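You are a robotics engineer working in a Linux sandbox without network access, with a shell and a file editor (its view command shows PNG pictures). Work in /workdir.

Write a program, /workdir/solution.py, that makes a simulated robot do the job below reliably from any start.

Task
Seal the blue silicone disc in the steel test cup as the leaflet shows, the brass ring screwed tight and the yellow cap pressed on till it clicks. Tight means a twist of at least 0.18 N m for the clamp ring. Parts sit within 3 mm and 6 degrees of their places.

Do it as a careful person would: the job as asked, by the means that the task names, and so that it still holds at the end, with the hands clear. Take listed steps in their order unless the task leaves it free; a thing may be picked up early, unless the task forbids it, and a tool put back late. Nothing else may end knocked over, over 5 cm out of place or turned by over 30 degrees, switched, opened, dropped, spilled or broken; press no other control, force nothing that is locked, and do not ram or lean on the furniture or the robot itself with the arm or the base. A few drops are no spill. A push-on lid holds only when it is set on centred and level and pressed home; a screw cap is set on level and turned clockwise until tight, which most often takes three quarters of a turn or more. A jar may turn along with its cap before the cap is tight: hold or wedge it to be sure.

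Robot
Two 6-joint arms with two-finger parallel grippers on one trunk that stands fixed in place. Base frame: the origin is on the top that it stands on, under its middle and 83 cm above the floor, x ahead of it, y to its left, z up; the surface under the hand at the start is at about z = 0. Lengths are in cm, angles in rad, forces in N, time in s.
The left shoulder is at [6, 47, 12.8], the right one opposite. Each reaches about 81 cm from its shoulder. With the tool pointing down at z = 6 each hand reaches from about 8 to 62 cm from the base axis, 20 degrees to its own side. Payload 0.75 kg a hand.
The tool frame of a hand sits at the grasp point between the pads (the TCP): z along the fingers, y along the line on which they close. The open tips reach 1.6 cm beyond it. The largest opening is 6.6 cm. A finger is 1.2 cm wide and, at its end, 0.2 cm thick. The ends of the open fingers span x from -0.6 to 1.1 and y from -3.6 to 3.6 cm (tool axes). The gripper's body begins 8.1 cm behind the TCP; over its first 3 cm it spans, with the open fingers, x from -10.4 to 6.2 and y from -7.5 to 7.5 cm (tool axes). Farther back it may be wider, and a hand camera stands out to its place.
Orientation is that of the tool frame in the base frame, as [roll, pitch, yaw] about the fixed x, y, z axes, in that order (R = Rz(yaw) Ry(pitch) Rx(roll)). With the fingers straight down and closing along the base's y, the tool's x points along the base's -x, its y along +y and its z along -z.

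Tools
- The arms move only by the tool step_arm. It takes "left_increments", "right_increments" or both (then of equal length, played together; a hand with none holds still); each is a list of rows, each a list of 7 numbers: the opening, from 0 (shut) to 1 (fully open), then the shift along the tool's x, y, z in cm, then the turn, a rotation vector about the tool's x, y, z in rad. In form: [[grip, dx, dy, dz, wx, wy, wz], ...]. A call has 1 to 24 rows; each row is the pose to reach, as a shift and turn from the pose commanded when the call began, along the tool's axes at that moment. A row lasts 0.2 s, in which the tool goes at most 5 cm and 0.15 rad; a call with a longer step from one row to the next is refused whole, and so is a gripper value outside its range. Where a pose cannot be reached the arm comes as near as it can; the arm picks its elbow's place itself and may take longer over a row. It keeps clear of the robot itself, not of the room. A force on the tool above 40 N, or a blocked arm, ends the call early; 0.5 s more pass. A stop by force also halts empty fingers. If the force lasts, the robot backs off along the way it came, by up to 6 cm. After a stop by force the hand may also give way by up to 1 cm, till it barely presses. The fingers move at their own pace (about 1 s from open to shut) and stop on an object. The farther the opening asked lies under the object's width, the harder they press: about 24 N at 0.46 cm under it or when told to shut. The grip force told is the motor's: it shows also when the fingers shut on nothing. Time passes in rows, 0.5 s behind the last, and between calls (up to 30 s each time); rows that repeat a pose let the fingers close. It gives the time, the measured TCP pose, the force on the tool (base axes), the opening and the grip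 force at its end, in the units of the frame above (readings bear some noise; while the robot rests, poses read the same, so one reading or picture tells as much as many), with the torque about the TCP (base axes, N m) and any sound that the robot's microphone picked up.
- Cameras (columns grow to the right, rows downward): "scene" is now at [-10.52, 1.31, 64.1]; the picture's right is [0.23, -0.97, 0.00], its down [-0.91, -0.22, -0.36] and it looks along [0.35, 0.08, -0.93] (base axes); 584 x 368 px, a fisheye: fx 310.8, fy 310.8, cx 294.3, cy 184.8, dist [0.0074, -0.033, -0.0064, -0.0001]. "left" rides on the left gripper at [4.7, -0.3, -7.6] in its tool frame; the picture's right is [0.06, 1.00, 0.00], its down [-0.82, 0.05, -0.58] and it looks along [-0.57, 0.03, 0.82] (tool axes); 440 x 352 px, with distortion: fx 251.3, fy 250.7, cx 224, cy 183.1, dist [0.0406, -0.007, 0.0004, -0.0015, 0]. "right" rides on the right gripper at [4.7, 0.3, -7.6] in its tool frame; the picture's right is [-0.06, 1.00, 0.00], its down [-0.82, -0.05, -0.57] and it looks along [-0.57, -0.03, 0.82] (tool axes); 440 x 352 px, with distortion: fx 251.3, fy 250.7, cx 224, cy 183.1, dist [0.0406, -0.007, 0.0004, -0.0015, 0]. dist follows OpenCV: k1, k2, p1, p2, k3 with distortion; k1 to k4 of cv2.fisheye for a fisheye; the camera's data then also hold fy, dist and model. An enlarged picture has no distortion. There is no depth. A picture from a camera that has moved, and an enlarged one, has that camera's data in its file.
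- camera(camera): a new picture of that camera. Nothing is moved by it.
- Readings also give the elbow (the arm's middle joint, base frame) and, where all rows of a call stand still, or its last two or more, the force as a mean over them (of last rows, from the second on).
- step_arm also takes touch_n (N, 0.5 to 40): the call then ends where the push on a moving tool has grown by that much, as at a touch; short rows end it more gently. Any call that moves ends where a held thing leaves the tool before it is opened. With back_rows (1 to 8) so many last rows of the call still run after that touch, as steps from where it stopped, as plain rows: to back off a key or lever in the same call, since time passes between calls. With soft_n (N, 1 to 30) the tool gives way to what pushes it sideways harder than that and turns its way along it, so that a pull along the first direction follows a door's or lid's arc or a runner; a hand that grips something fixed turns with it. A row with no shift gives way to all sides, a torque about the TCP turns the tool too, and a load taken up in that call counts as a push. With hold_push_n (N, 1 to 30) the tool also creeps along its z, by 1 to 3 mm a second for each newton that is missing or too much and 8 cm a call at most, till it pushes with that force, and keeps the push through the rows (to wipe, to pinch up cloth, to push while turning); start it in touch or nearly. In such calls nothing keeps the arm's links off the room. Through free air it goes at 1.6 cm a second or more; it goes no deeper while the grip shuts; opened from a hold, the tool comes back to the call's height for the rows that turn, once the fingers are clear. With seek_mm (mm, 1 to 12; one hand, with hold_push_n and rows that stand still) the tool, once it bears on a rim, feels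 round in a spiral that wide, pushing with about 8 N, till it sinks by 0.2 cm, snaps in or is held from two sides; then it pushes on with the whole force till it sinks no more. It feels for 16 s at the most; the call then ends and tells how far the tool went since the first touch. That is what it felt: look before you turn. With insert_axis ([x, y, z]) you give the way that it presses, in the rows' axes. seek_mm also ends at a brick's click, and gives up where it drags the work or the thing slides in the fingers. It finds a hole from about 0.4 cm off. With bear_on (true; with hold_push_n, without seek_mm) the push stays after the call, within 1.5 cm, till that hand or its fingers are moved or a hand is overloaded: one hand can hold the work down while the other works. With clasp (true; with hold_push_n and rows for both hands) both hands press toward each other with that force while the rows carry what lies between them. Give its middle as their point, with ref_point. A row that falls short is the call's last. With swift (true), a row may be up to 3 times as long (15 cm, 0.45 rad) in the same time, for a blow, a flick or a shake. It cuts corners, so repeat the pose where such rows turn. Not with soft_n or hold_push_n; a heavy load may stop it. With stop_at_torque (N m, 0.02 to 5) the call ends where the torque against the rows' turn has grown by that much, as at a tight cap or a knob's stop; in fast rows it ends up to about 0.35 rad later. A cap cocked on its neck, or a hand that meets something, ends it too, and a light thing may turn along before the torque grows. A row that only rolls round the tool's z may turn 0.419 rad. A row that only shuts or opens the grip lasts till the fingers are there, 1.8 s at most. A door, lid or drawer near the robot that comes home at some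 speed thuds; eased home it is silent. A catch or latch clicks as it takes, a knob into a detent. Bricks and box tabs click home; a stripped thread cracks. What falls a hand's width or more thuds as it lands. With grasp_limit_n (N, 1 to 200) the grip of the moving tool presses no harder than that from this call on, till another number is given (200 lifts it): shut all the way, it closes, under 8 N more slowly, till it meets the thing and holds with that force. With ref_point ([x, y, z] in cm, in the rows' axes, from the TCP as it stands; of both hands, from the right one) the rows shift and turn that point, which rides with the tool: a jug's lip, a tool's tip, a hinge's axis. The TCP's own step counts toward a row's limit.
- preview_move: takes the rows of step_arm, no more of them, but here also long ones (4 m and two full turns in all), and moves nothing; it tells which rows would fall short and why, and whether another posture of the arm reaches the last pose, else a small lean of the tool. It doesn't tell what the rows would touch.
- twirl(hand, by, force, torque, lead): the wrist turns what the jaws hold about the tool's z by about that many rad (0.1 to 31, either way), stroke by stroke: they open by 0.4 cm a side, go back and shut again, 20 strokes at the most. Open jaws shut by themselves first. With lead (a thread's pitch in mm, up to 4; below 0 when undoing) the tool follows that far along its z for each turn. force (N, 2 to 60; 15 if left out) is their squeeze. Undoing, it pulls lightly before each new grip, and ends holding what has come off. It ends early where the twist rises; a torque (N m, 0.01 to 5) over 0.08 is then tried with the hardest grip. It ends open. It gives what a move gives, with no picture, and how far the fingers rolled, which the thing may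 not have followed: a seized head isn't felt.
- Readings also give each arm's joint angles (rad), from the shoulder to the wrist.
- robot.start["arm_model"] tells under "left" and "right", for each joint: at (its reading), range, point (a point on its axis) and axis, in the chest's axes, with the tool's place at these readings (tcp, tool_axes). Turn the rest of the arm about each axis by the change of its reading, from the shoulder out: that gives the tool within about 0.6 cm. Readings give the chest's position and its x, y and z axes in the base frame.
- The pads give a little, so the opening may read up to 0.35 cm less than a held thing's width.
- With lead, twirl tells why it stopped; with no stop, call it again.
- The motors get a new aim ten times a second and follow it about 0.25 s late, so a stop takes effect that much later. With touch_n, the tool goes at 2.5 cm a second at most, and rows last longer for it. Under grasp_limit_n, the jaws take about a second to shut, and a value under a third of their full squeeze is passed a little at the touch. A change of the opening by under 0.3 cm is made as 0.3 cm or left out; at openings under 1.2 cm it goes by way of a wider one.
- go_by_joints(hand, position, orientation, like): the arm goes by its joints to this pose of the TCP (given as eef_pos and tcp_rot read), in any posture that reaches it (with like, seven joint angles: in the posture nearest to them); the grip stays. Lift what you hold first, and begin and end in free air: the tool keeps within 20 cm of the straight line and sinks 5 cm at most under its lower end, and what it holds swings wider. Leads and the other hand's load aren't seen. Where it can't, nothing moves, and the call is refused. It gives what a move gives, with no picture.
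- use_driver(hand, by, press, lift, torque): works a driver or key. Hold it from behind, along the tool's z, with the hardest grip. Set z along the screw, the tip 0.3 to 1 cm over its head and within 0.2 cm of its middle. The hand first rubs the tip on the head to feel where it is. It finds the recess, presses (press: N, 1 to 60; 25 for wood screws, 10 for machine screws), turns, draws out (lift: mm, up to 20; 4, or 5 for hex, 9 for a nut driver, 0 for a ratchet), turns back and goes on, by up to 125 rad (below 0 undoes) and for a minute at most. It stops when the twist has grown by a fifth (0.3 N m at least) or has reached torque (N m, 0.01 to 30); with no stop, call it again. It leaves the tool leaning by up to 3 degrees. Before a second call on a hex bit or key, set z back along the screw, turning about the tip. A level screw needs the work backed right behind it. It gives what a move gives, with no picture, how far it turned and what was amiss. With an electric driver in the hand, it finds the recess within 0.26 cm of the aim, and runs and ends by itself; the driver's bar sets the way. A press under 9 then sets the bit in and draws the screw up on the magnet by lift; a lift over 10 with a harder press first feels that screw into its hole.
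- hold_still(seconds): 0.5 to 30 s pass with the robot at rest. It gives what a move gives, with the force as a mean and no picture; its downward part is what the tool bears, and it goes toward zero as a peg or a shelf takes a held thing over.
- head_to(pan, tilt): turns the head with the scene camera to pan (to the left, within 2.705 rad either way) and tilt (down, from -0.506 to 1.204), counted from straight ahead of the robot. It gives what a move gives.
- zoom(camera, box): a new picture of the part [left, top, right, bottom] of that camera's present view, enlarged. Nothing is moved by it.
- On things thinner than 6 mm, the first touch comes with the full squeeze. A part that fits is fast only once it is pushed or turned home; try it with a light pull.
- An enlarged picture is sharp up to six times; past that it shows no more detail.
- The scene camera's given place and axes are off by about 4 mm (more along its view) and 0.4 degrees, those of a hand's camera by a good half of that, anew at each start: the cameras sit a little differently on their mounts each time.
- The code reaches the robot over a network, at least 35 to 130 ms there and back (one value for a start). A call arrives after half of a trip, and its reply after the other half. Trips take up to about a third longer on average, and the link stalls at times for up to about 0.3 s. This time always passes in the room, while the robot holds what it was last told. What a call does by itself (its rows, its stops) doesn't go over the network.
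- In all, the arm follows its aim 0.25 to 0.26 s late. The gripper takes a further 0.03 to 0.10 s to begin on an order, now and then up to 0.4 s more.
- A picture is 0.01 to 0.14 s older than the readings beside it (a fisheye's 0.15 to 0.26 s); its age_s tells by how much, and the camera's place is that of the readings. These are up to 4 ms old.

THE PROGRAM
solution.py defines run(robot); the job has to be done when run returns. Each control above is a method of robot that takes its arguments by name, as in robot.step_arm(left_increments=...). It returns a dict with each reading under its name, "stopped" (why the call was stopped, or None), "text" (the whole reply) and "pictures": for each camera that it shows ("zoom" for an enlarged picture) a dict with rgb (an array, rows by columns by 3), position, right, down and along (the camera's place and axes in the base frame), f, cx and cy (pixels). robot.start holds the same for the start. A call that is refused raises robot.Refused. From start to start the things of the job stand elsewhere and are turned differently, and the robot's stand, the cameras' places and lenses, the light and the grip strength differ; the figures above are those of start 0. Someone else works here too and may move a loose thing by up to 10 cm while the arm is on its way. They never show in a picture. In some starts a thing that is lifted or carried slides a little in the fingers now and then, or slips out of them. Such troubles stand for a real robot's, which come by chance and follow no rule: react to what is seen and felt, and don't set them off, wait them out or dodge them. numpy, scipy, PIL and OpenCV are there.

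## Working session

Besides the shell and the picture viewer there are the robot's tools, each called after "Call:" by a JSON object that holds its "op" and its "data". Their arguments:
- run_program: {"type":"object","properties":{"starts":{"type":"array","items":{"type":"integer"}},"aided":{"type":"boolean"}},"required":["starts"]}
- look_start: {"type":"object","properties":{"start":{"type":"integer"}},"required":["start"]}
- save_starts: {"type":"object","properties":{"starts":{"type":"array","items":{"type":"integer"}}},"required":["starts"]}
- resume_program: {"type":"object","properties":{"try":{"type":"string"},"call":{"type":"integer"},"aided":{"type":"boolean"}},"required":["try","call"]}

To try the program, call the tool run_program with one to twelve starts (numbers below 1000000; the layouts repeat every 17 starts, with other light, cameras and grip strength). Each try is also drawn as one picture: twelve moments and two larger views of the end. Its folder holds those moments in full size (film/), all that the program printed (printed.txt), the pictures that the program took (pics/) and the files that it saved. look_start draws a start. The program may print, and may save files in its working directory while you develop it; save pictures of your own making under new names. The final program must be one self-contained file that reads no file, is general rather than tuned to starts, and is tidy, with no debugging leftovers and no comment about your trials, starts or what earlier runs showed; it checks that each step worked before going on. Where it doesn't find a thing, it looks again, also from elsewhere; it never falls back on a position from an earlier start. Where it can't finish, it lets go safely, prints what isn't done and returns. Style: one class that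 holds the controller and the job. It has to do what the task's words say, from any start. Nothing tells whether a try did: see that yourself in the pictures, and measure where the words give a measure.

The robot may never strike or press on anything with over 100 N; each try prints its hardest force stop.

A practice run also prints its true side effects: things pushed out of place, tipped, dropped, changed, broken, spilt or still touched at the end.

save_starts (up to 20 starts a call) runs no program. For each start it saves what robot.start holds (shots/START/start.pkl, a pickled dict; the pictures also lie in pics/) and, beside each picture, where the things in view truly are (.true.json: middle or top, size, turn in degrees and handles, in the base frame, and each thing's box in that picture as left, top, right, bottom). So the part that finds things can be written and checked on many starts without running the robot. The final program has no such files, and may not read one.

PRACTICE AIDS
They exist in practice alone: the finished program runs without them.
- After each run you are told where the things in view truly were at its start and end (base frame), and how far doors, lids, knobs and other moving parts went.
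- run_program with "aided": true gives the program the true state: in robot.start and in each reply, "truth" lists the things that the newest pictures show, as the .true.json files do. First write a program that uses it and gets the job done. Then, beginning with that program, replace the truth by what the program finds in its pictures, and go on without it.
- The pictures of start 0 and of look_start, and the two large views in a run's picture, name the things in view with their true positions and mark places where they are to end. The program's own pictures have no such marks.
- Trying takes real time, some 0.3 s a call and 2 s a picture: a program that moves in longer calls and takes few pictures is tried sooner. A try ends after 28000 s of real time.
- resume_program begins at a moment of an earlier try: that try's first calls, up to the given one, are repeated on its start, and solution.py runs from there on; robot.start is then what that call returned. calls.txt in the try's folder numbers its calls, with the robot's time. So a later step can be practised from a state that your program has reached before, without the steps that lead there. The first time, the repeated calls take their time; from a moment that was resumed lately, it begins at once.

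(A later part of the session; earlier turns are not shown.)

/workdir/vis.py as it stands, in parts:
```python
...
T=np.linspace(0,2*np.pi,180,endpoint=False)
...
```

View /workdir/pics/a.png

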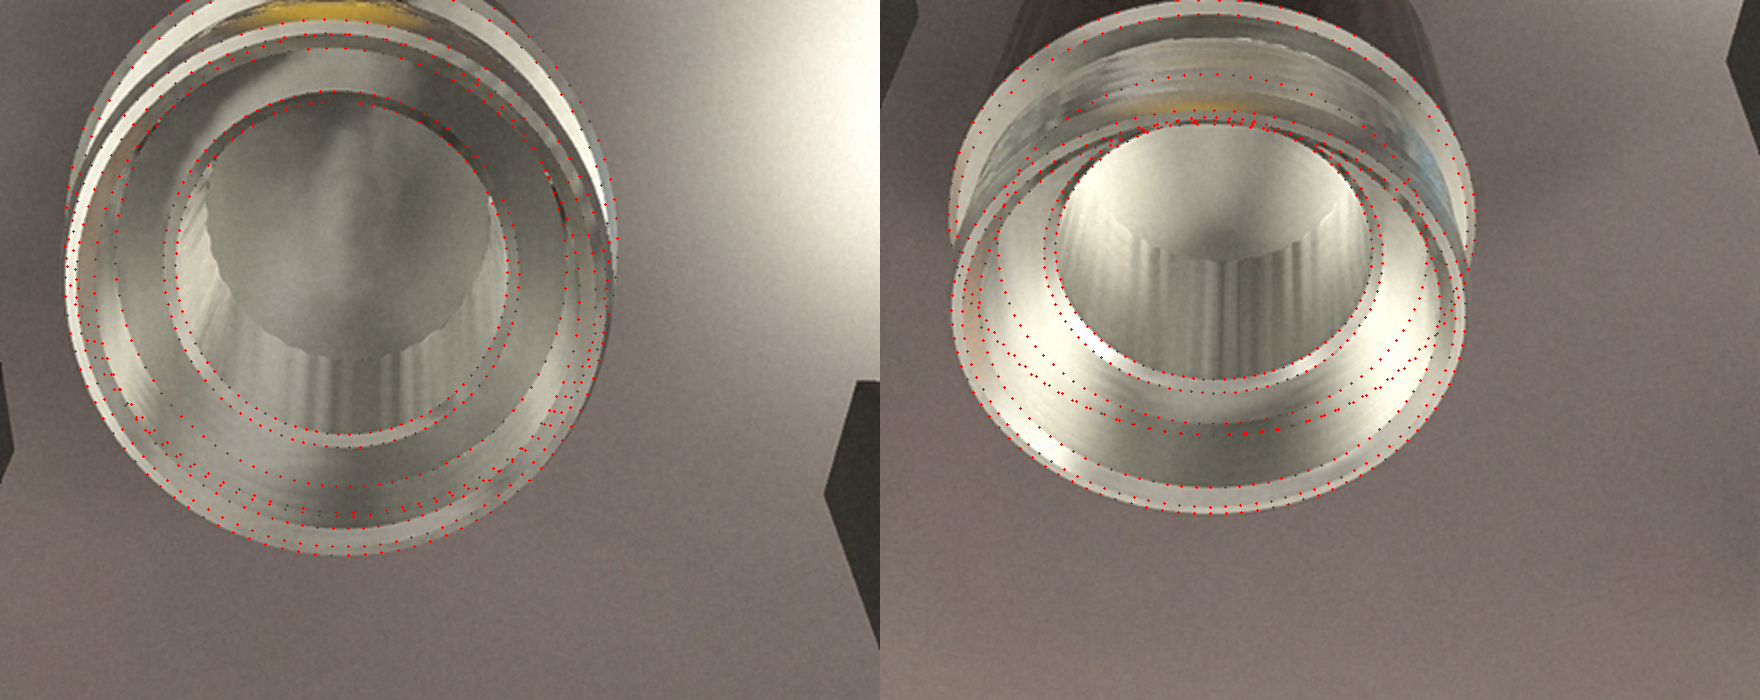

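```bash
cd /workdir
mkdir -p src; cat > src/00_head.py <<'E'
import cv2
import numpy as np
from scipy.optimize import least_squares
from scipy.spatial.transform import Rotation

HANDS = ("left", "right")
JOINTS = [0, 1, 3, 4, 5, 6]
UP = np.array([0.0, 0.0, 1.0])
DOWN = np.diag([-1.0, 1.0, -1.0])
FRICTION = np.array([6.0, 16.0, 14.0, 5.0, 5.0, 5.5]) * 1e-3


def turn(vector):
    return Rotation.from_rotvec(np.asarray(vector, float)).as_matrix()


def turn_of(matrix):
    return Rotation.from_matrix(matrix).as_rotvec()


def unit(vector):
    return vector / np.linalg.norm(vector, axis=-1, keepdims=True)


class Job:
    def __init__(self, robot):
        self.robot = robot
        self.state = robot.start
        self.model = robot.start["arm_model"]
        self.chest = np.array(robot.start["chest position"], float)
        self.grip = {h: 1.0 for h in HANDS}
        self.aim = {h: self.pose(h) for h in HANDS}
        # per joint: the middle and the half width of its dead band, and their covariance
        self.band = {h: np.stack([np.zeros(6), FRICTION], 1) for h in HANDS}
        self.band_cov = {h: np.array([np.diag([1e-4, (w / 3) ** 2]) for w in FRICTION]) for h in HANDS}

E
cat > src/10_motion.py <<'E'
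    # ------------------------------------------------------------ kinematics

    def call(self, name, **arguments):
        reply = getattr(self.robot, name)(**arguments)
        if "left_eef_pos" in reply:
            self.state = reply
        return reply

    def pose(self, hand):
        """The tool's place and axes as the motors tell them."""
        return (np.array(self.state[hand + "_eef_pos"], float),
                Rotation.from_euler("xyz", self.state[hand + "_tcp_rot"]).as_matrix())

    def forward(self, hand, q):
        """Tool place, tool axes and Jacobian at these joint angles."""
        model = self.model[hand]
        rot, shift, axes, points = np.eye(3), self.chest.copy(), [], []
        for angle, j in zip(q, JOINTS):
            axis, point = unit(np.array(model["axis"][j])), np.array(model["point"][j])
            axes.append(rot @ axis)
            points.append(rot @ point + shift)
            step = cv2.Rodrigues(axis * (angle - model["at"][j]))[0]
            shift, rot = rot @ (point - step @ point) + shift, rot @ step
        place = rot @ model["tcp"] + shift
        jacobian = np.vstack([np.cross(axes, place - np.array(points)).T, np.array(axes).T])
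        return place, rot @ np.array(model["tool_axes"]).T, jacobian

    def inverse(self, hand, place, rot, q):
        """Joint angles near q for a tool pose, or None where it is out of reach."""
        limits = np.array(self.model[hand]["range"])[JOINTS]
        q = np.array(q, float)
        for _ in range(40):
            at, axes, jacobian = self.forward(hand, q)
            change = np.linalg.lstsq(jacobian, np.r_[place - at, turn_of(rot @ axes.T)], rcond=None)[0]
            size = np.abs(change).max()
            if size < 1e-5:
                return q
            q = np.clip(q + change * min(1.0, 0.3 / size), limits[:, 0], limits[:, 1])
        return None

    def joints(self, hand):
        """Joint angles, refined by the tool's pose since both readings are rounded."""
        q = np.array(self.state[hand + "_joint angles"])[JOINTS]
        place, rot = self.pose(hand)
        at, axes, jacobian = self.forward(hand, q)
        weight = np.array([200.0] * 3 + [1500.0] * 3)
        miss = np.r_[place - at, turn_of(rot @ axes.T)] * weight
        system = np.vstack([jacobian * weight[:, None], 1500.0 * np.eye(6)])
        return q + np.linalg.lstsq(system, np.r_[miss, np.zeros(6)], rcond=None)[0]

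    # ---------------------------------------------------------------- motion

    def send(self, hand, poses, grips=None, **options):
        """Command a list of tool poses, one to a row."""
        grips = [self.grip[hand]] * len(poses) if grips is None else grips
        for first in range(0, len(poses), 24):
            place, rot = self.aim[hand]
            part = list(zip(poses[first:first + 24], grips[first:first + 24]))
            rows = [[float(v) for v in (grip, *(rot.T @ (p - place)), *turn_of(rot.T @ r))]
                    for (p, r), grip in part]
            reply = self.call("step_arm", **{hand + "_increments": rows}, **options)
            self.aim[hand], self.grip[hand] = part[-1]
            if reply["stopped"]:
                self.lost_aim(hand)
                break
        return reply

    def lost_aim(self, hand):
        """After a stop or a built-in routine the commanded pose is known only roughly."""
        self.aim[hand] = self.forward(hand, self.joints(hand) - self.band[hand][:, 0])[:2]
        self.band_cov[hand][:, 0, 0] += 4e-4

    def path(self, hand, place, rot, pace):
        """Joint angles along the straight way to a pose, easing in and out."""
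        q = self.joints(hand)
        start, axes = self.forward(hand, q)[:2]
        swing = turn_of(rot @ axes.T)
        count = int(np.ceil(1.5 * max(np.linalg.norm(place - start) / pace, np.linalg.norm(swing) / 0.12, 0.1)))
        angles = [q]
        for share in np.arange(1, count + 1) / count:
            share = share * share * (3 - 2 * share)
            q = self.inverse(hand, start + share * (place - start), turn(share * swing) @ axes, q)
            if q is None:
                return None
            angles.append(q)
        return np.array(angles)

    def follow(self, hand, angles, least=4e-4, **options):
        """Drive the joints along a path, leading each by its dead band, then relax them."""
        middle, width = self.band[hand].T
        sense, aims = np.zeros(6), []
        reached = angles[0].copy()
        for q in angles[1:]:
            moving = np.abs(q - reached) > least
            sense = np.where(moving, np.sign(q - reached), sense)
            reached = np.where(moving, q, reached)
            aims.append(q - middle + sense * width)
        poses = [self.forward(hand, q)[:2] for q in aims + [aims[-1]] * 2 + [angles[-1] - middle]]
        reply = self.send(hand, self.thin(self.aim[hand], poses), **options)
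        if not reply["stopped"]:
            self.learn(hand, self.joints(hand) - aims[-1], sense, np.abs(angles[-1] - angles[0]).max())
        return reply

    @staticmethod
    def thin(start, poses):
        """Split steps that are too long for one row."""
        result = []
        for place, rot in poses:
            swing = turn_of(rot @ start[1].T)
            count = int(max(np.linalg.norm(place - start[0]) / 4.8, np.linalg.norm(swing) / 0.145)) + 1
            result += [(start[0] + (place - start[0]) * k / count, turn(swing * k / count) @ start[1])
                       for k in range(1, count + 1)]
            start = place, rot
        return result

    def learn(self, hand, lag, sense, travel):
        """Kalman update of each joint's dead band from how far it trailed its command."""
        for j in range(6):
            cov = self.band_cov[hand][j]
            cov += np.diag([(0.02 * travel) ** 2 + 3e-7, (0.005 * travel) ** 2 + 1e-7])
            if sense[j]:
                row = np.array([1.0, -sense[j]])
                gain = cov @ row / (row @ cov @ row + 6e-7)
                self.band[hand][j] += gain * (lag[j] - row @ self.band[hand][j])
                cov -= np.outer(gain, row @ cov)
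        self.band[hand][:, 1] = np.clip(self.band[hand][:, 1], 0.3 * FRICTION, 2.5 * FRICTION)

    def move(self, hand, place, rot, pace=3.0, **options):
        angles = self.path(hand, np.asarray(place, float), rot, pace)
        return self.follow(hand, angles, **options)

    def nudge(self, hand, shift):
        """A small shift by the first three joints alone, which leaves the wrist at rest."""
        q = self.joints(hand)
        change = np.linalg.solve(self.forward(hand, q)[2][:3, :3], shift)
        return self.follow(hand, np.array([q, q + np.r_[change, 0, 0, 0]]))
E
cat > src/90_dev.py <<'E'

import pickle
np.set_printoptions(suppress=True,precision=2,linewidth=200)
class Dev(Job):
    def __init__(s,robot):
        s.log=[]; s.n=0; s.truth={}
        super().__init__(robot); s.note(robot.start,'start',{})
    def note(s,r,name,kw):
        for t in r.get('truth',[]) or []: s.truth[t['name']]=t
        s.log.append(dict(n=s.n,name=name,kw=kw,cmd=dict(s.aim),r={k:v for k,v in r.items() if k!='pictures'},pics={c:{k:v for k,v in p.items() if k!='rgb'} for c,p in r.get('pictures',{}).items()}))
    def call(s,name,**kw):
        r=super().call(name,**kw); s.n+=1; s.note(r,name,kw)
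        if r.get('stopped'): print(s.n,'STOPPED',r['stopped'])
        return r
    def save(s): pickle.dump(s.log,open('log.pkl','wb'))
E
cat > mk.sh <<'E'
#!/bin/bash
# mk.sh exp.py : development build
cd /workdir; cat src/[0-8]*.py src/90_dev.py $1 > solution.py; python3 -m py_compile solution.py
E
chmod +x mk.sh
cat > e4.py <<'E'
def run(robot):
    j=Dev(robot); rng=np.random.default_rng(0)
    j.move('right',[25,-30,25],DOWN)
    h='left'; C=np.array([20,0,9.])
    j.move(h,C,DOWN)
    for k in range(14):
        P=C+rng.normal(size=3)*(1.0 if k<7 else 0.15)
        out=[]
        j.move(h,P,DOWN,pace=1); out.append((j.pose(h)[0]-P)*10)
        rot=np.degrees(turn_of(j.pose(h)[1]@DOWN.T))
        for i in range(3):
            j.nudge(h,P-j.pose(h)[0]); out.append((j.pose(h)[0]-P)*10)
        j.call('hold_still',seconds=2); out.append((j.pose(h)[0]-P)*10)
        print(*out,rot)
        if k%4==0: print('   ',j.band[h].T.ravel()*1e3)
    j.save()
E
./mk.sh e4.py
```

```text
(no output)
```

Call:
{"op": "run_program", "data": {"starts": [12,5]}}

```text
start 12: the program ran to its end; ended at 130 s after 72 calls; force stops 0; side effects: none; picture: runs/006_start12/film.png
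truly, at the start (base frame, cm): test cup middle [26.6, -2.7, 2.2], turned -9.0 degrees; desiccant capsule middle [30.9, 19.7, 1.8], turned -89.0 degrees; flat gasket middle [23.4, 19.7, 1.7], turned -89.0 degrees; silicone disc middle [23.4, 11.7, 1.7], turned -89.0 degrees; flat gasket middle [30.9, 11.7, 1.7], turned -89.0 degrees; slip ring middle [18.1, -16.6, 2.0], turned -106.0 degrees; clamp ring middle [27.9, -27.3, 1.8], turned -119.0 degrees; dust cap middle [18.7, -3.8, 0.6], turned -39.0 degrees; parts board middle [26.4, 15.7, 0.9], turned -89.0 degrees; parts board middle [19.9, -21.3, 0.9], turned -106.0 degrees; table sign middle [54.0, 28.0, 5.5], turned -174.0 degrees; sealed pad case middle [32.2, -42.5, 1.6], turned -86.0 degrees; sealed button tin middle [23.5, -42.5, 1.7], turned -97.0 degrees; parts board middle [27.0, -42.5, 0.4], turned -90.0 degrees; leaflet middle [70.4, -1.5, 13.3], turned -92.0 degrees
truly, at the end (base frame, cm): test cup middle [26.6, -2.7, 2.2], turned -9.0 degrees; desiccant capsule middle [30.9, 19.7, 1.8], turned -89.0 degrees; flat gasket middle [23.4, 19.7, 1.7], turned -89.0 degrees; silicone disc middle [23.4, 11.7, 1.7], turned -89.0 degrees; flat gasket middle [30.9, 11.7, 1.7], turned -89.0 degrees; slip ring middle [18.1, -16.6, 2.0], turned -106.0 degrees; clamp ring middle [27.9, -27.3, 1.8], turned -119.0 degrees; dust cap middle [18.7, -3.8, 0.6], turned -39.0 degrees; parts board middle [26.4, 15.7, 0.9], turned -89.0 degrees; parts board middle [19.9, -21.3, 0.9], turned -106.0 degrees; sealed button tin middle [23.5, -42.5, 1.7], turned -97.0 degrees; sealed pad case middle [32.2, -42.5, 1.6], turned -86.0 degrees; parts board middle [27.0, -42.5, 0.4], turned -90.0 degrees; sixth island drawer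 middle [8.2, -16.0, -17.1], slid to 0.0 (shut 0.0, open 36.0); table sign middle [54.0, 28.0, 5.5], turned -174.0 degrees
truly, parts that move: sixth island drawer slides from 0 (shut) to 360 (open) mm: 0 at the start, 0 to 0 on the way, 0 at the end
[-0.36 -0.08  0.6 ] [ 0.74  1.82 -2.1 ] [0.14 0.82 1.4 ] [ 0.14 -0.08  0.1 ] [0.04 0.02 0.1 ] [-0.09 -0.    0.03]
    [ 0.13  6.61 -4.62 -8.51  3.34  6.83  5.62 12.12 13.55  4.15  4.91  5.56]
[ 0.75  1.06 -0.92] [-0.95 -1.04 -0.22] [-0.35  0.66 -2.72] [ 0.35 -2.34 -0.22] [ 0.35 -1.94 -0.22] [ 0.32  0.23 -0.32]
[ 0.16  0.53 -0.16] [-0.04 -0.17  0.04] [-0.04  1.43 -1.26] [ 0.56 -0.07  0.24] [0.36 0.33 0.74] [-0.21  0.11 -0.21]
[-0.35 -0.07  0.49] [ 0.25 -0.47 -1.61] [ 0.85  0.03 -0.51] [ 0.15 -0.77  1.89] [ 0.25 -0.57  1.99] [ 0.09 -0.06 -0.02]
[ 0.85 -0.61  1.76] [-0.45  1.69 -1.24] [-0.45  0.99 -0.84] [ 0.95 -1.51  0.76] [ 0.95 -1.61  0.96] [-0.26 -0.    0.32]
    [ 0.08  8.2  -0.83 -6.2   4.98  2.12  4.96 12.36  7.78  4.12  2.    5.41]
[ 0.72 -0.36  0.26] [ 0.22 -0.86  0.36] [-0.28  0.14  0.56] [-0.08 -0.26  0.66] [-0.08 -0.26  0.76] [ 0.03 -0.23  0.09]
[-0.92 -0.23  0.09] [0.08 0.27 0.39] [ 0.18 -0.03  0.49] [-0.02  0.67  0.49] [0.08 0.37 0.69] [-0.21 -0.11  0.02]
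[-0.85  0.4  -2.03] [ 1.75 -0.4  -0.63] [ 1.55 -0.4   0.67] [-0.65  0.6   0.17] [-0.65  0.5   0.47] [0.38 0.29 0.03]
[-0.36 -0.74  0.52] [-0.76  1.06 -0.48] [-0.16 -0.04  0.32] [-0.06 -0.24  0.32] [ 0.04 -0.24  0.52] [-0.09  0.   -0.09]
    [ 1.52  8.93 -3.13 -6.74  4.25  5.21  5.3  12.56  6.83  4.24  1.5   6.56]
[-0.62 -0.81 -0.73] [ 0.38 -0.21  0.07] [0.58 0.49 1.77] [ 0.88 -0.01  1.77] [0.78 0.29 1.47] [ 0.03  0.11 -0.26]
[ 2.21  2.21 -1.96] [1.11 2.01 0.74] [ 0.01  1.51 -1.66] [-0.59  0.31  0.24] [-0.59  0.11  0.44] [ 0.21 -0.11  0.32]
[-0.51 -0.72  0.07] [-0.41  0.18  0.17] [-0.21 -0.32  0.27] [-0.31  0.48  0.17] [-0.21  0.18  0.57] [-0.03 -0.17 -0.49]
[ 0.08 -0.01  0.12] [0.08 0.39 0.32] [ 0.38 -1.01 -1.18] [ 0.28 -0.21 -1.28] [ 0.18 -0.01 -1.48] [0.03 0.11 0.21]
    [ 0.44 11.47 -4.7  -8.37  2.45  2.46  6.26 14.14  8.06  4.76  1.84  4.62]
[-0.14  2.69 -1.87] [ 0.56 -1.21  1.93] [ 0.16 -0.01  0.83] [-0.14  1.49 -0.47] [-0.44  0.99 -0.27] [0.49 0.   0.21]

start 5: the program ran to its end; ended at 129 s after 72 calls; force stops 0; side effects: none; picture: runs/006_start5/film.png
truly, at the start (base frame, cm): test cup middle [17.4, 2.8, 2.2], turned -23.0 degrees; desiccant capsule middle [28.4, 25.8, 1.8], turned -78.0 degrees; flat gasket middle [21.1, 24.3, 1.7], turned -78.0 degrees; silicone disc middle [22.8, 16.4, 1.7], turned -78.0 degrees; flat gasket middle [30.1, 18.0, 1.7], turned -78.0 degrees; slip ring middle [22.8, -13.9, 2.0], turned -123.0 degrees; clamp ring middle [29.5, -29.3, 1.6], turned 22.0 degrees; dust cap middle [13.7, -24.9, 1.1], turned 28.0 degrees; parts board middle [24.9, 21.0, 0.9], turned -78.0 degrees; parts board middle [23.1, -18.9, 0.9], turned -123.0 degrees; table sign middle [54.0, 28.0, 5.5], turned -174.0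 degrees; wiring chart middle [65.0, 42.7, 17.6], turned 180.0 degrees; sealed pad case middle [32.2, -42.5, 1.6], turned -86.0 degrees; parts board middle [27.0, -42.5, 0.4], turned -90.0 degrees; rubber strip middle [35.0, 60.0, 1.9], turned 180.0 degrees; sealed button tin middle [23.5, -42.5, 1.7], turned -97.0 degrees
truly, at the end (base frame, cm): test cup middle [17.4, 2.8, 2.2], turned -23.0 degrees; desiccant capsule middle [28.4, 25.8, 1.8], turned -78.0 degrees; flat gasket middle [21.1, 24.3, 1.7], turned -78.0 degrees; silicone disc middle [22.8, 16.4, 1.7], turned -78.0 degrees; flat gasket middle [30.1, 18.0, 1.7], turned -78.0 degrees; slip ring middle [22.8, -13.9, 2.0], turned -123.0 degrees; clamp ring middle [29.5, -29.3, 1.6], turned 22.0 degrees; dust cap middle [13.7, -24.9, 1.1], turned 28.0 degrees; parts board middle [23.1, -18.9, 0.9], turned -123.0 degrees; parts board middle [24.9, 21.0, 0.9], turned -78.0 degrees; sealed button tin middle [23.5, -42.5, 1.7], turned -97.0 degrees; sealed pad case middle [32.2, -42.5, 1.6], turned -86.0 degrees; parts board middle [27.0, -42.5, 0.4], turned -90.0 degrees; sixth island drawer middle [8.2, -16.0, -17.1], slid to 0.0 (shut 0.0, open 36.0); table sign middle [54.0, 28.0, 5.5], turned -174.0 degrees
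truly, parts that move: sixth island drawer slides from 0 (shut) to 360 (open) mm: 0 at the start, 0 to 0 on the way, 0 at the end
[ 1.14 -2.18  0.1 ] [-0.66  1.22 -1.  ] [ 0.44 -1.08 -1.1 ] [ 0.14 -0.28  0.4 ] [ 0.04 -0.08  0.4 ] [-0.55  0.11  0.09]
    [ -0.45  12.28  -2.94 -10.51  -0.3    4.12   4.51  13.29   7.88   2.28   5.27   4.14]
[-0.25  1.86  0.38] [-0.35 -0.64 -0.92] [-0.25 -0.54 -0.72] [-0.55 -0.34 -0.32] [-0.55 -0.24 -0.22] [ 0.09  0.11 -0.02]
[-0.64 -0.57  0.84] [ 0.56  1.83 -3.26] [ 0.36 -2.07  1.94] [ 0.06 -0.77  0.64] [ 0.06 -0.07  0.64] [-0.02 -0.11 -0.09]
[0.75 1.13 0.39] [ 0.15 -0.07  0.29] [ 0.25 -0.07  0.29] [ 0.25  1.53 -1.31] [ 0.25  1.53 -0.91] [0.32 0.12 0.32]
[-0.15  0.39  0.66] [-0.15  1.29 -0.04] [0.05 0.69 0.66] [-0.15 -0.31  0.26] [-0.25 -0.61  0.46] [-0.09 -0.23 -0.38]
    [  1.98   9.23   2.39 -13.49   1.39   2.76   4.87  13.29   6.06   3.54   3.01   4.78]
[ 0.52 -0.06  0.06] [-0.48  0.64 -0.04] [ 0.42 -0.66 -0.74] [-0.08 -0.46  0.96] [-0.08 -0.26  1.26] [-0.09 -0.    0.21]
[-0.32 -1.03 -0.31] [ 0.08 -0.83  0.79] [-0.12 -0.03 -0.81] [ 0.58 -0.63  0.49] [ 0.68 -1.03  0.39] [0.09 0.23 0.09]
[ 0.35  0.7  -0.23] [ 0.35  1.1  -0.33] [ 0.25  1.2  -0.03] [-0.05  1.6  -0.03] [-0.05  1.3   0.37] [-0.03 -0.11  0.09]
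[ 0.24 -0.64  0.72] [-0.36  1.76  0.02] [-0.16  0.96  0.12] [-0.26  1.66 -0.28] [-0.26  1.36  0.12] [-0.21 -0.11 -0.09]
    [  1.1   10.21   1.25 -12.68  -2.5    4.05   4.66  13.22   8.15   3.41   5.35   4.4 ]
[ 0.28  0.49 -0.53] [-0.82 -1.01  0.97] [-0.82  0.39 -0.33] [ 0.18 -0.51 -0.13] [ 0.28 -0.51 -0.23] [ 0.21  0.11 -0.09]
[ 0.51 -0.59  0.34] [ 0.11 -0.39  0.34] [-0.39  1.91 -0.46] [ 0.31  0.51 -0.56] [ 0.21  0.51 -0.56] [-0.09 -0.    0.32]
[-0.61  0.88 -0.63] [-0.41  1.98 -0.23] [-0.61  2.68 -0.03] [ 0.59 -0.52  0.07] [ 0.59 -0.52  0.17] [0.09 0.11 0.26]
[ 1.18 -0.61  0.42] [-0.42  1.89  0.42] [0.28 0.59 0.22] [ 0.58  0.09 -0.08] [ 0.58  0.09 -0.08] [ 0.03  0.11 -0.21]
    [ 0.85 10.07  1.78 -9.56 -1.28  2.67  6.1  13.    7.23  2.45  5.78  6.41]
[-0.54  0.79  0.73] [0.16 0.59 0.03] [-0.94  0.09  0.33] [ 1.16 -0.51 -0.87] [ 1.06 -0.51 -0.67] [ 0.26 -0.11  0.09]
```

```bash
cd /workdir; cat > e5.py <<'E'
def run(robot):
    j=Dev(robot); rng=np.random.default_rng(0)
    j.move('right',[25,-30,25],DOWN)
    h='left'; C=np.array([20,0,9.])
    j.move(h,C,DOWN); j.move(h,C+[0,0,-1],DOWN)
    q=j.joints(h)-j.band[h][:,0]
    F=lambda d:j.forward(h,q+np.array(d)*1e-3)[:2]
    W=np.array([6,14,13,5,5,5.]); S=np.array([1,-1,1,1,-1,1.])
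    def show(tag): print(tag,(j.pose(h)[0]-F(np.zeros(6))[0])*10,(j.joints(h)-q)*1e3,j.state[h+'_joint angles'])
    for k in range(4):
        j.send(h,[F(-2*W*S)]*3+[F(0*W)]+[F(1.2*W*S)]*3); show('edge')
    for k in range(4):
        j.send(h,[F(-2*W*S)]*3+[F(0*W)]+[F(1.2*W*S)]*3+[F(0*W)]); show('relax')
    for k in range(4):
        j.send(h,[F(W*S*a*(-1)**(i//2)) for i,a in enumerate(np.linspace(1.6,0.4,20))]+[F(0*W)]); show('dither')
    for jj in (0,1,2,4):
      for k in range(5):
        d=np.zeros(6); d[jj]=k
        j.send(h,[F(-2*W*S+d)]*3+[F(d)]+[F(1.2*W*S+d)]*3+[F(d)]); show(f'j{jj}+{k}')
    for k in range(5):
        j.call('hold_still',seconds=.5); show('hold')
    j.save()
E
./mk.sh e5.py
```

```text
(no output)
```

Call:
{"op": "run_program", "data": {"starts": [12]}}

```text
start 12: the program ran to its end; ended at 97 s after 40 calls; force stops 0; side effects: none; picture: runs/007_start12/film.png
truly, at the start (base frame, cm): test cup middle [26.6, -2.7, 2.2], turned -9.0 degrees; desiccant capsule middle [30.9, 19.7, 1.8], turned -89.0 degrees; flat gasket middle [23.4, 19.7, 1.7], turned -89.0 degrees; silicone disc middle [23.4, 11.7, 1.7], turned -89.0 degrees; flat gasket middle [30.9, 11.7, 1.7], turned -89.0 degrees; slip ring middle [18.1, -16.6, 2.0], turned -106.0 degrees; clamp ring middle [27.9, -27.3, 1.8], turned -119.0 degrees; dust cap middle [18.7, -3.8, 0.6], turned -39.0 degrees; parts board middle [26.4, 15.7, 0.9], turned -89.0 degrees; parts board middle [19.9, -21.3, 0.9], turned -106.0 degrees; table sign middle [54.0, 28.0, 5.5], turned -174.0 degrees; sealed pad case middle [32.2, -42.5, 1.6], turned -86.0 degrees; sealed button tin middle [23.5, -42.5, 1.7], turned -97.0 degrees; parts board middle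 [27.0, -42.5, 0.4], turned -90.0 degrees; leaflet middle [70.4, -1.5, 13.3], turned -92.0 degrees
truly, at the end (base frame, cm): test cup middle [26.6, -2.7, 2.2], turned -9.0 degrees; desiccant capsule middle [30.9, 19.7, 1.8], turned -89.0 degrees; flat gasket middle [23.4, 19.7, 1.7], turned -89.0 degrees; silicone disc middle [23.4, 11.7, 1.7], turned -89.0 degrees; flat gasket middle [30.9, 11.7, 1.7], turned -89.0 degrees; slip ring middle [18.1, -16.6, 2.0], turned -106.0 degrees; clamp ring middle [27.9, -27.3, 1.8], turned -119.0 degrees; dust cap middle [18.7, -3.8, 0.6], turned -39.0 degrees; parts board middle [26.4, 15.7, 0.9], turned -89.0 degrees; parts board middle [19.9, -21.3, 0.9], turned -106.0 degrees; sealed button tin middle [23.5, -42.5, 1.7], turned -97.0 degrees; sealed pad case middle [32.2, -42.5, 1.6], turned -86.0 degrees; parts board middle [27.0, -42.5, 0.4], turned -90.0 degrees; sixth island drawer middle [8.2, -16.0, -17.1], slid to 0.0 (shut 0.0, open 36.0); table sign middle [54.0, 28.0, 5.5], turned -174.0 degrees
truly, parts that move: sixth island drawer slides from 0 (shut) to 360 (open) mm: 0 at the start, 0 to 0 on the way, 0 at the end
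1 -2.68] [ 2.53  2.82  4.47 -9.66  0.4   0.89] [1.281, 0.513, 0.0, 1.332, 0.0, 1.3, 1.274]
j0+3 [-2.13  2.51 -3.88] [ 5.25  0.71 12.23 -6.3  -2.4   2.77] [1.285, 0.511, 0.0, 1.34, 0.003, 1.297, 1.276]
j0+4 [-1.53  2.41 -3.18] [ 4.37 -0.51 11.85 -7.03 -2.88  1.44] [1.283, 0.51, 0.0, 1.34, 0.002, 1.297, 1.274]
j1+0 [ 0.47  2.11 -3.78] [ 0.78  2.7   8.49 -7.5  -3.16 -0.79] [1.279, 0.513, 0.0, 1.337, 0.002, 1.297, 1.272]
j1+1 [-0.33  1.91 -3.58] [ 2.76  2.3   8.49 -8.07 -2.89  0.78] [1.283, 0.513, 0.0, 1.337, 0.002, 1.297, 1.274]
j1+2 [-1.83  2.51 -3.18] [ 5.25  0.79  9.66 -7.83  0.73  5.99] [1.285, 0.511, 0.0, 1.337, 0.002, 1.3, 1.279]
j1+3 [ 0.17  2.51 -4.88] [ 1.46  5.65  7.31 -8.22  0.08  0.65] [1.281, 0.515, 0.0, 1.335, 0.002, 1.3, 1.274]
j1+4 [ 0.07  2.01 -5.38] [ 2.43  7.22  6.41 -9.48 -1.21  0.8 ] [1.281, 0.517, 0.0, 1.335, 0.0, 1.299, 1.274]
j2+0 [-0.23  1.01 -2.98] [ 1.72  5.92  0.21 -4.7   3.41 -0.69] [1.281, 0.515, 0.0, 1.328, 0.005, 1.304, 1.272]
j2+1 [-0.03  0.71 -4.28] [ 2.71  8.06  1.16 -7.81 -0.07  1.22] [1.281, 0.518, 0.0, 1.33, 0.002, 1.3, 1.274]
j2+2 [-0.03  1.61 -4.28] [ 2.33  5.64  5.22 -8.11 -0.98  0.57] [1.281, 0.515, 0.0, 1.333, 0.002, 1.299, 1.274]
j2+3 [-1.13  1.61 -4.98] [ 3.75  6.47  6.3  -6.23 -1.13  8.02] [1.283, 0.517, 0.0, 1.335, 0.003, 1.299, 1.281]
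j2+4 [-0.23  1.61 -4.68] [ 2.51  7.16  4.08 -7.57  0.53  2.08] [1.281, 0.517, 0.0, 1.332, 0.002, 1.3, 1.276]
j4+0 [ 0.57  1.41 -3.58] [ 1.36  5.37  3.29 -8.29  0.13  0.61] [1.281, 0.515, 0.0, 1.332, 0.002, 1.3, 1.274]
j4+1 [-0.73  2.11 -3.38] [ 2.51  2.64  7.22 -5.87  0.26  2.85] [1.281, 0.513, 0.0, 1.335, 0.003, 1.3, 1.276]
j4+2 [-0.33  0.81 -2.48] [ 2.9   4.56  0.88 -6.77  2.12  2.17] [1.283, 0.515, 0.0, 1.33, 0.003, 1.302, 1.276]
j4+3 [-2.13  2.31 -2.98] [ 5.19  0.44  9.54 -5.95  0.41  4.2 ] [1.283, 0.511, 0.0, 1.337, 0.003, 1.3, 1.278]
j4+4 [-1.53  1.61 -3.58] [ 4.07  3.36  6.67 -5.03 -0.27  4.52] [1.283, 0.513, 0.0, 1.335, 0.005, 1.3, 1.278]
hold [-1.53  1.51 -3.48] [ 4.12  3.34  6.37 -5.01 -0.28  4.54] [1.283, 0.513, 0.0, 1.335, 0.005, 1.3, 1.278]
hold [-1.43  1.51 -3.38] [ 3.95  3.21  6.24 -5.07 -0.2   4.47] [1.283, 0.513, 0.0, 1.335, 0.005, 1.3, 1.278]
hold [-1.43  1.51 -3.38] [ 3.95  3.21  6.24 -5.07 -0.2   4.47] [1.283, 0.513, 0.0, 1.335, 0.005, 1.3, 1.278]
hold [-1.33  1.51 -3.28] [ 3.74  2.97  6.3  -5.01 -0.41  4.35] [1.283, 0.513, 0.0, 1.335, 0.005, 1.3, 1.278]
hold [-1.33  1.51 -3.28] [ 3.74  2.97  6.3  -5.01 -0.41  4.35] [1.283, 0.513, 0.0, 1.335, 0.005, 1.3, 1.278]
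```

```bash
cd /workdir; head -20 $(ls -d runs/* | tail -1)/printed.txt
```

```text
edge [-0.33  2.51 -3.38] [ 0.65  1.56  9.   -3.74 -0.54  4.72] [1.279, 0.511, 0.0, 1.337, 0.005, 1.3, 1.278]
edge [-0.53  1.21 -3.48] [ 3.49  4.16  4.93 -7.92 -1.33  9.72] [1.283, 0.513, 0.0, 1.333, 0.002, 1.299, 1.283]
edge [-0.43  0.61 -2.78] [ 3.63  5.86 -0.28 -7.91  2.42  4.7 ] [1.283, 0.517, 0.0, 1.328, 0.002, 1.302, 1.278]
edge [-0.73  1.41 -3.48] [ 1.72  4.22  4.94 -2.79 -0.22  1.04] [1.281, 0.515, 0.0, 1.333, 0.007, 1.299, 1.274]
relax [-1.33 -0.19 -3.38] [ 6.61  7.04 -0.22 -9.82 -0.4   5.95] [1.286, 0.517, 0.0, 1.328, 0.0, 1.299, 1.279]
relax [-0.03  1.81 -3.48] [ 2.13  3.14  6.68 -7.9  -1.45  0.44] [1.281, 0.513, 0.0, 1.335, 0.002, 1.299, 1.274]
relax [-0.93  3.21 -3.38] [ 2.06 -0.11 11.86 -5.31  0.02  4.55] [1.281, 0.51, 0.0, 1.34, 0.005, 1.3, 1.278]
relax [-1.13  2.71 -4.08] [ 4.16  1.2  12.07 -8.95 -2.71  6.6 ] [1.283, 0.511, 0.0, 1.34, 0.0, 1.297, 1.279]
dither [ 1.57  0.31 -2.18] [-0.47  5.69 -2.06 -7.07  0.63  1.54] [1.279, 0.517, 0.0, 1.326, 0.002, 1.3, 1.274]
dither [ 1.07  0.61 -2.48] [ 0.62  7.65 -4.36 -7.84  5.77  1.19] [1.279, 0.518, 0.0, 1.325, 0.002, 1.306, 1.274]
dither [ 1.37  1.61 -3.98] [-1.17  8.9  -1.37 -6.24  5.4  -0.93] [1.278, 0.518, 0.0, 1.326, 0.003, 1.306, 1.272]
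dither [ 0.87  2.21 -3.68] [ 0.08  8.29 -1.31 -7.82  9.03  0.91] [1.279, 0.518, 0.0, 1.326, 0.002, 1.309, 1.274]
j0+0 [ 0.77  2.01 -2.68] [ 1.03  3.13  3.95 -9.47  2.22  0.61] [1.279, 0.513, 0.0, 1.332, 0.0, 1.302, 1.274]
j0+1 [ 0.27  2.91 -3.18] [ 0.34  2.03  7.53 -6.52  2.49  0.36] [1.279, 0.511, 0.0, 1.335, 0.003, 1.302, 1.274]
j0+2 [ 0.17  1.61 -2.68] [ 2.53  2.82  4.47 -9.66  0.4   0.89] [1.281, 0.513, 0.0, 1.332, 0.0, 1.3, 1.274]
j0+3 [-2.13  2.51 -3.88] [ 5.25  0.71 12.23 -6.3  -2.4   2.77] [1.285, 0.511, 0.0, 1.34, 0.003, 1.297, 1.276]
j0+4 [-1.53  2.41 -3.18] [ 4.37 -0.51 11.85 -7.03 -2.88  1.44] [1.283, 0.51, 0.0, 1.34, 0.002, 1.297, 1.274]
j1+0 [ 0.47  2.11 -3.78] [ 0.78  2.7   8.49 -7.5  -3.16 -0.79] [1.279, 0.513, 0.0, 1.337, 0.002, 1.297, 1.272]
j1+1 [-0.33  1.91 -3.58] [ 2.76  2.3   8.49 -8.07 -2.89  0.78] [1.283, 0.513, 0.0, 1.337, 0.002, 1.297, 1.274]
j1+2 [-1.83  2.51 -3.18] [ 5.25  0.79  9.66 -7.83  0.73  5.99] [1.285, 0.511, 0.0, 1.337, 0.002, 1.3, 1.279]
```

```bash
cd /workdir; cat > e6.py <<'E'
def run(robot):
    j=Dev(robot); rng=np.random.default_rng(0)
    j.move('right',[25,-30,25],DOWN)
    h='left'; C=np.array([20,0,9.])
    j.move(h,C,DOWN); j.move(h,C+[0,0,-1],DOWN)
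    q=j.joints(h)-j.band[h][:,0]
    F=lambda d:j.forward(h,q+np.array(d)*1e-3)[:2]
    cur=np.zeros(6)
    j.send(h,[F(cur)]*3)
    for jj,st,n in ((0,1.5,16),(1,3,16),(2,3,16)):
        out=[]
        for s in [1]*(n//2+2)+[-1]*n+[1]*(n//2-2):
            p0=j.pose(h)[0]; d=np.zeros(6); d[jj]=s*st
            j.send(h,[F(cur+d/2),F(cur+d)]); cur+=d
            dq=np.linalg.solve(j.forward(h,q)[2][:3,:3],j.pose(h)[0]-p0)*1e3
            print(jj,cur[jj],dq,(j.pose(h)[0]-p0)*10,j.state[h+'_force'],j.state[h+'_wrist_torque'])
    j.save()
E
./mk.sh e6.py
```

```text
(no output)
```

Call:
{"op": "run_program", "data": {"starts": [12]}}

```text
start 12: the program ran to its end; ended at 113 s after 100 calls; force stops 0; side effects: none; picture: runs/008_start12/film.png
truly, at the start (base frame, cm): test cup middle [26.6, -2.7, 2.2], turned -9.0 degrees; desiccant capsule middle [30.9, 19.7, 1.8], turned -89.0 degrees; flat gasket middle [23.4, 19.7, 1.7], turned -89.0 degrees; silicone disc middle [23.4, 11.7, 1.7], turned -89.0 degrees; flat gasket middle [30.9, 11.7, 1.7], turned -89.0 degrees; slip ring middle [18.1, -16.6, 2.0], turned -106.0 degrees; clamp ring middle [27.9, -27.3, 1.8], turned -119.0 degrees; dust cap middle [18.7, -3.8, 0.6], turned -39.0 degrees; parts board middle [26.4, 15.7, 0.9], turned -89.0 degrees; parts board middle [19.9, -21.3, 0.9], turned -106.0 degrees; table sign middle [54.0, 28.0, 5.5], turned -174.0 degrees; sealed pad case middle [32.2, -42.5, 1.6], turned -86.0 degrees; sealed button tin middle [23.5, -42.5, 1.7], turned -97.0 degrees; parts board middle [27.0, -42.5, 0.4], turned -90.0 degrees; leaflet middle [70.4, -1.5, 13.3], turned -92.0 degrees
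truly, at the end (base frame, cm): test cup middle [32.2, -7.9, 2.2], turned -14.0 degrees; desiccant capsule middle [30.9, 19.7, 1.8], turned -89.0 degrees; flat gasket middle [23.4, 19.7, 1.7], turned -89.0 degrees; silicone disc middle [23.4, 11.7, 1.7], turned -89.0 degrees; flat gasket middle [30.9, 11.7, 1.7], turned -89.0 degrees; slip ring middle [18.1, -16.6, 2.0], turned -106.0 degrees; clamp ring middle [27.9, -27.3, 1.8], turned -119.0 degrees; dust cap middle [18.7, -3.8, 0.6], turned -39.0 degrees; parts board middle [26.4, 15.7, 0.9], turned -89.0 degrees; parts board middle [19.9, -21.3, 0.9], turned -106.0 degrees; sealed button tin middle [23.5, -42.5, 1.7], turned -97.0 degrees; sealed pad case middle [32.2, -42.5, 1.6], turned -86.0 degrees; parts board middle [27.0, -42.5, 0.4], turned -90.0 degrees; sixth island drawer middle [8.2, -16.0, -17.1], slid to 0.0 (shut 0.0, open 36.0); table sign middle [54.0, 28.0, 5.5], turned -174.0 degrees
truly, parts that move: sixth island drawer slides from 0 (shut) to 360 (open) mm: 0 at the start, 0 to 0 on the way, 0 at the end
.0 [-0.08 -4.18  7.39] [-0.5  1.8 -0.1] [0.2, 0.1, 1.7] [0.01, -0.08, 0.0]
2 9.0 [0.14 0.16 0.42] [-0.1  0.1 -0.2] [1.0, -1.5, 1.8] [0.11, 0.0, 0.0]
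2 12.0 [0.16 2.59 1.15] [-0.2  0.4 -1.6] [2.5, -5.3, 2.7] [0.14, -0.01, 0.04]
2 15.0 [ 0.76 -2.41  7.16] [-0.9  1.7 -0.9] [-1.8, 4.5, 0.9] [-0.08, -0.11, 0.0]
2 18.0 [-0.    0.23 -0.04] [ 0.   0.  -0.1] [0.8, -1.8, 1.5] [0.19, -0.05, 0.0]
2 21.0 [0.14 3.15 3.67] [-0.4  1.1 -2.6] [2.0, -5.6, 1.7] [0.12, -0.03, 0.0]
2 24.0 [-1.47 -0.7   4.96] [ 0.3  1.5 -1.1] [0.2, 1.7, 0.7] [-0.13, 0.01, -0.09]
2 27.0 [-0.12 -0.23  0.72] [ 0.   0.2 -0.1] [1.5, -1.3, 1.9] [0.08, 0.08, -0.04]
2 30.0 [0.06 1.39 3.17] [-0.3  0.9 -1.6] [1.6, -2.1, 1.6] [0.01, 0.02, -0.04]
2 27.0 [ 1.69 -2.32  4.26] [-1.1  0.8 -0.1] [-2.1, 5.3, -0.9] [-0.13, -0.06, 0.0]
2 24.0 [ 0.06 -0.   -0.34] [ 0.  -0.1  0.1] [-1.4, 4.6, 0.1] [0.12, 0.03, -0.02]
2 21.0 [ 0.02 -1.01 -2.44] [ 0.2 -0.7  1.2] [-3.4, 11.6, -1.1] [-0.08, -0.09, -0.02]
2 18.0 [-0.12 -0.91  0.84] [0.  0.2 0.2] [-3.7, 9.9, -1.3] [-0.12, -0.08, 0.02]
2 15.0 [ -0.96   5.39 -11.5 ] [ 1.3 -2.7  0.7] [0.9, -2.8, 0.9] [0.06, 0.09, -0.01]
2 12.0 [-0.18 -0.68  1.14] [0.  0.3 0. ] [-2.0, 3.0, -1.5] [-0.14, 0.03, -0.03]
2 9.0 [ 0.55 -3.48 -1.38] [-0.1 -0.6  2.1] [-3.0, 9.5, -2.1] [-0.12, 0.0, -0.01]
2 6.0 [ 0.04 -0.16 -1.45] [ 0.1 -0.4  0.5] [-2.5, 8.7, -1.5] [-0.15, 0.09, -0.04]
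2 3.0 [ 0.82  2.49 -5.22] [ 0.  -1.4  0.3] [-0.1, 2.6, -0.5] [0.01, -0.08, 0.01]
2 0.0 [-0.14  0.07 -0.46] [ 0.1 -0.1  0.1] [-2.2, 6.4, -1.9] [-0.05, -0.14, 0.02]
2 -3.0 [-0.43 -2.23 -2.1 ] [ 0.4 -0.6  1.7] [-4.4, 9.9, -1.3] [-0.11, -0.1, 0.06]
2 -6.0 [-0.76  4.   -7.42] [ 0.9 -1.7  0.2] [-0.4, 1.8, -0.2] [0.02, 0.06, 0.0]
2 -9.0 [ 0.25 -3.7   0.37] [-0.1 -0.1  1.7] [-3.5, 10.3, -2.6] [-0.1, -0.14, -0.01]
2 -12.0 [ 0.59  1.58 -3.7 ] [ 0.  -1.   0.3] [-1.3, 3.7, -0.5] [0.13, -0.01, 0.01]
2 -15.0 [ 0.12  0.23 -0.72] [ 0.  -0.2  0.1] [-2.1, 6.1, -1.7] [-0.09, -0.07, -0.03]
2 -18.0 [ 0.1  -3.34 -1.27] [ 0.1 -0.5  2. ] [-3.6, 9.7, -1.8] [-0.09, -0.13, 0.01]
2 -15.0 [-0.14 -0.16 -0.42] [ 0.1 -0.1  0.2] [-1.8, 7.2, -0.9] [0.1, -0.05, 0.05]
2 -12.0 [-0.08  3.21 -5.06] [ 0.4 -1.2 -0.1] [0.2, -0.9, 0.9] [0.14, 0.0, 0.03]
2 -9.0 [-0.12 -0.45  0.76] [0.  0.2 0. ] [-0.8, 4.1, -1.0] [-0.17, 0.05, -0.01]
2 -6.0 [ 0.04  1.2  -1.68] [ 0.1 -0.4 -0.1] [1.8, -6.1, 2.9] [0.08, 0.08, -0.05]
2 -3.0 [0.14 1.56 3.93] [-0.4  1.1 -1.9] [2.7, -7.2, 1.9] [0.08, 0.07, -0.01]
2 0.0 [-0.08  0.1   2.94] [-0.2  0.8 -0.9] [2.2, -7.1, 2.6] [0.12, 0.1, 0.03]
```

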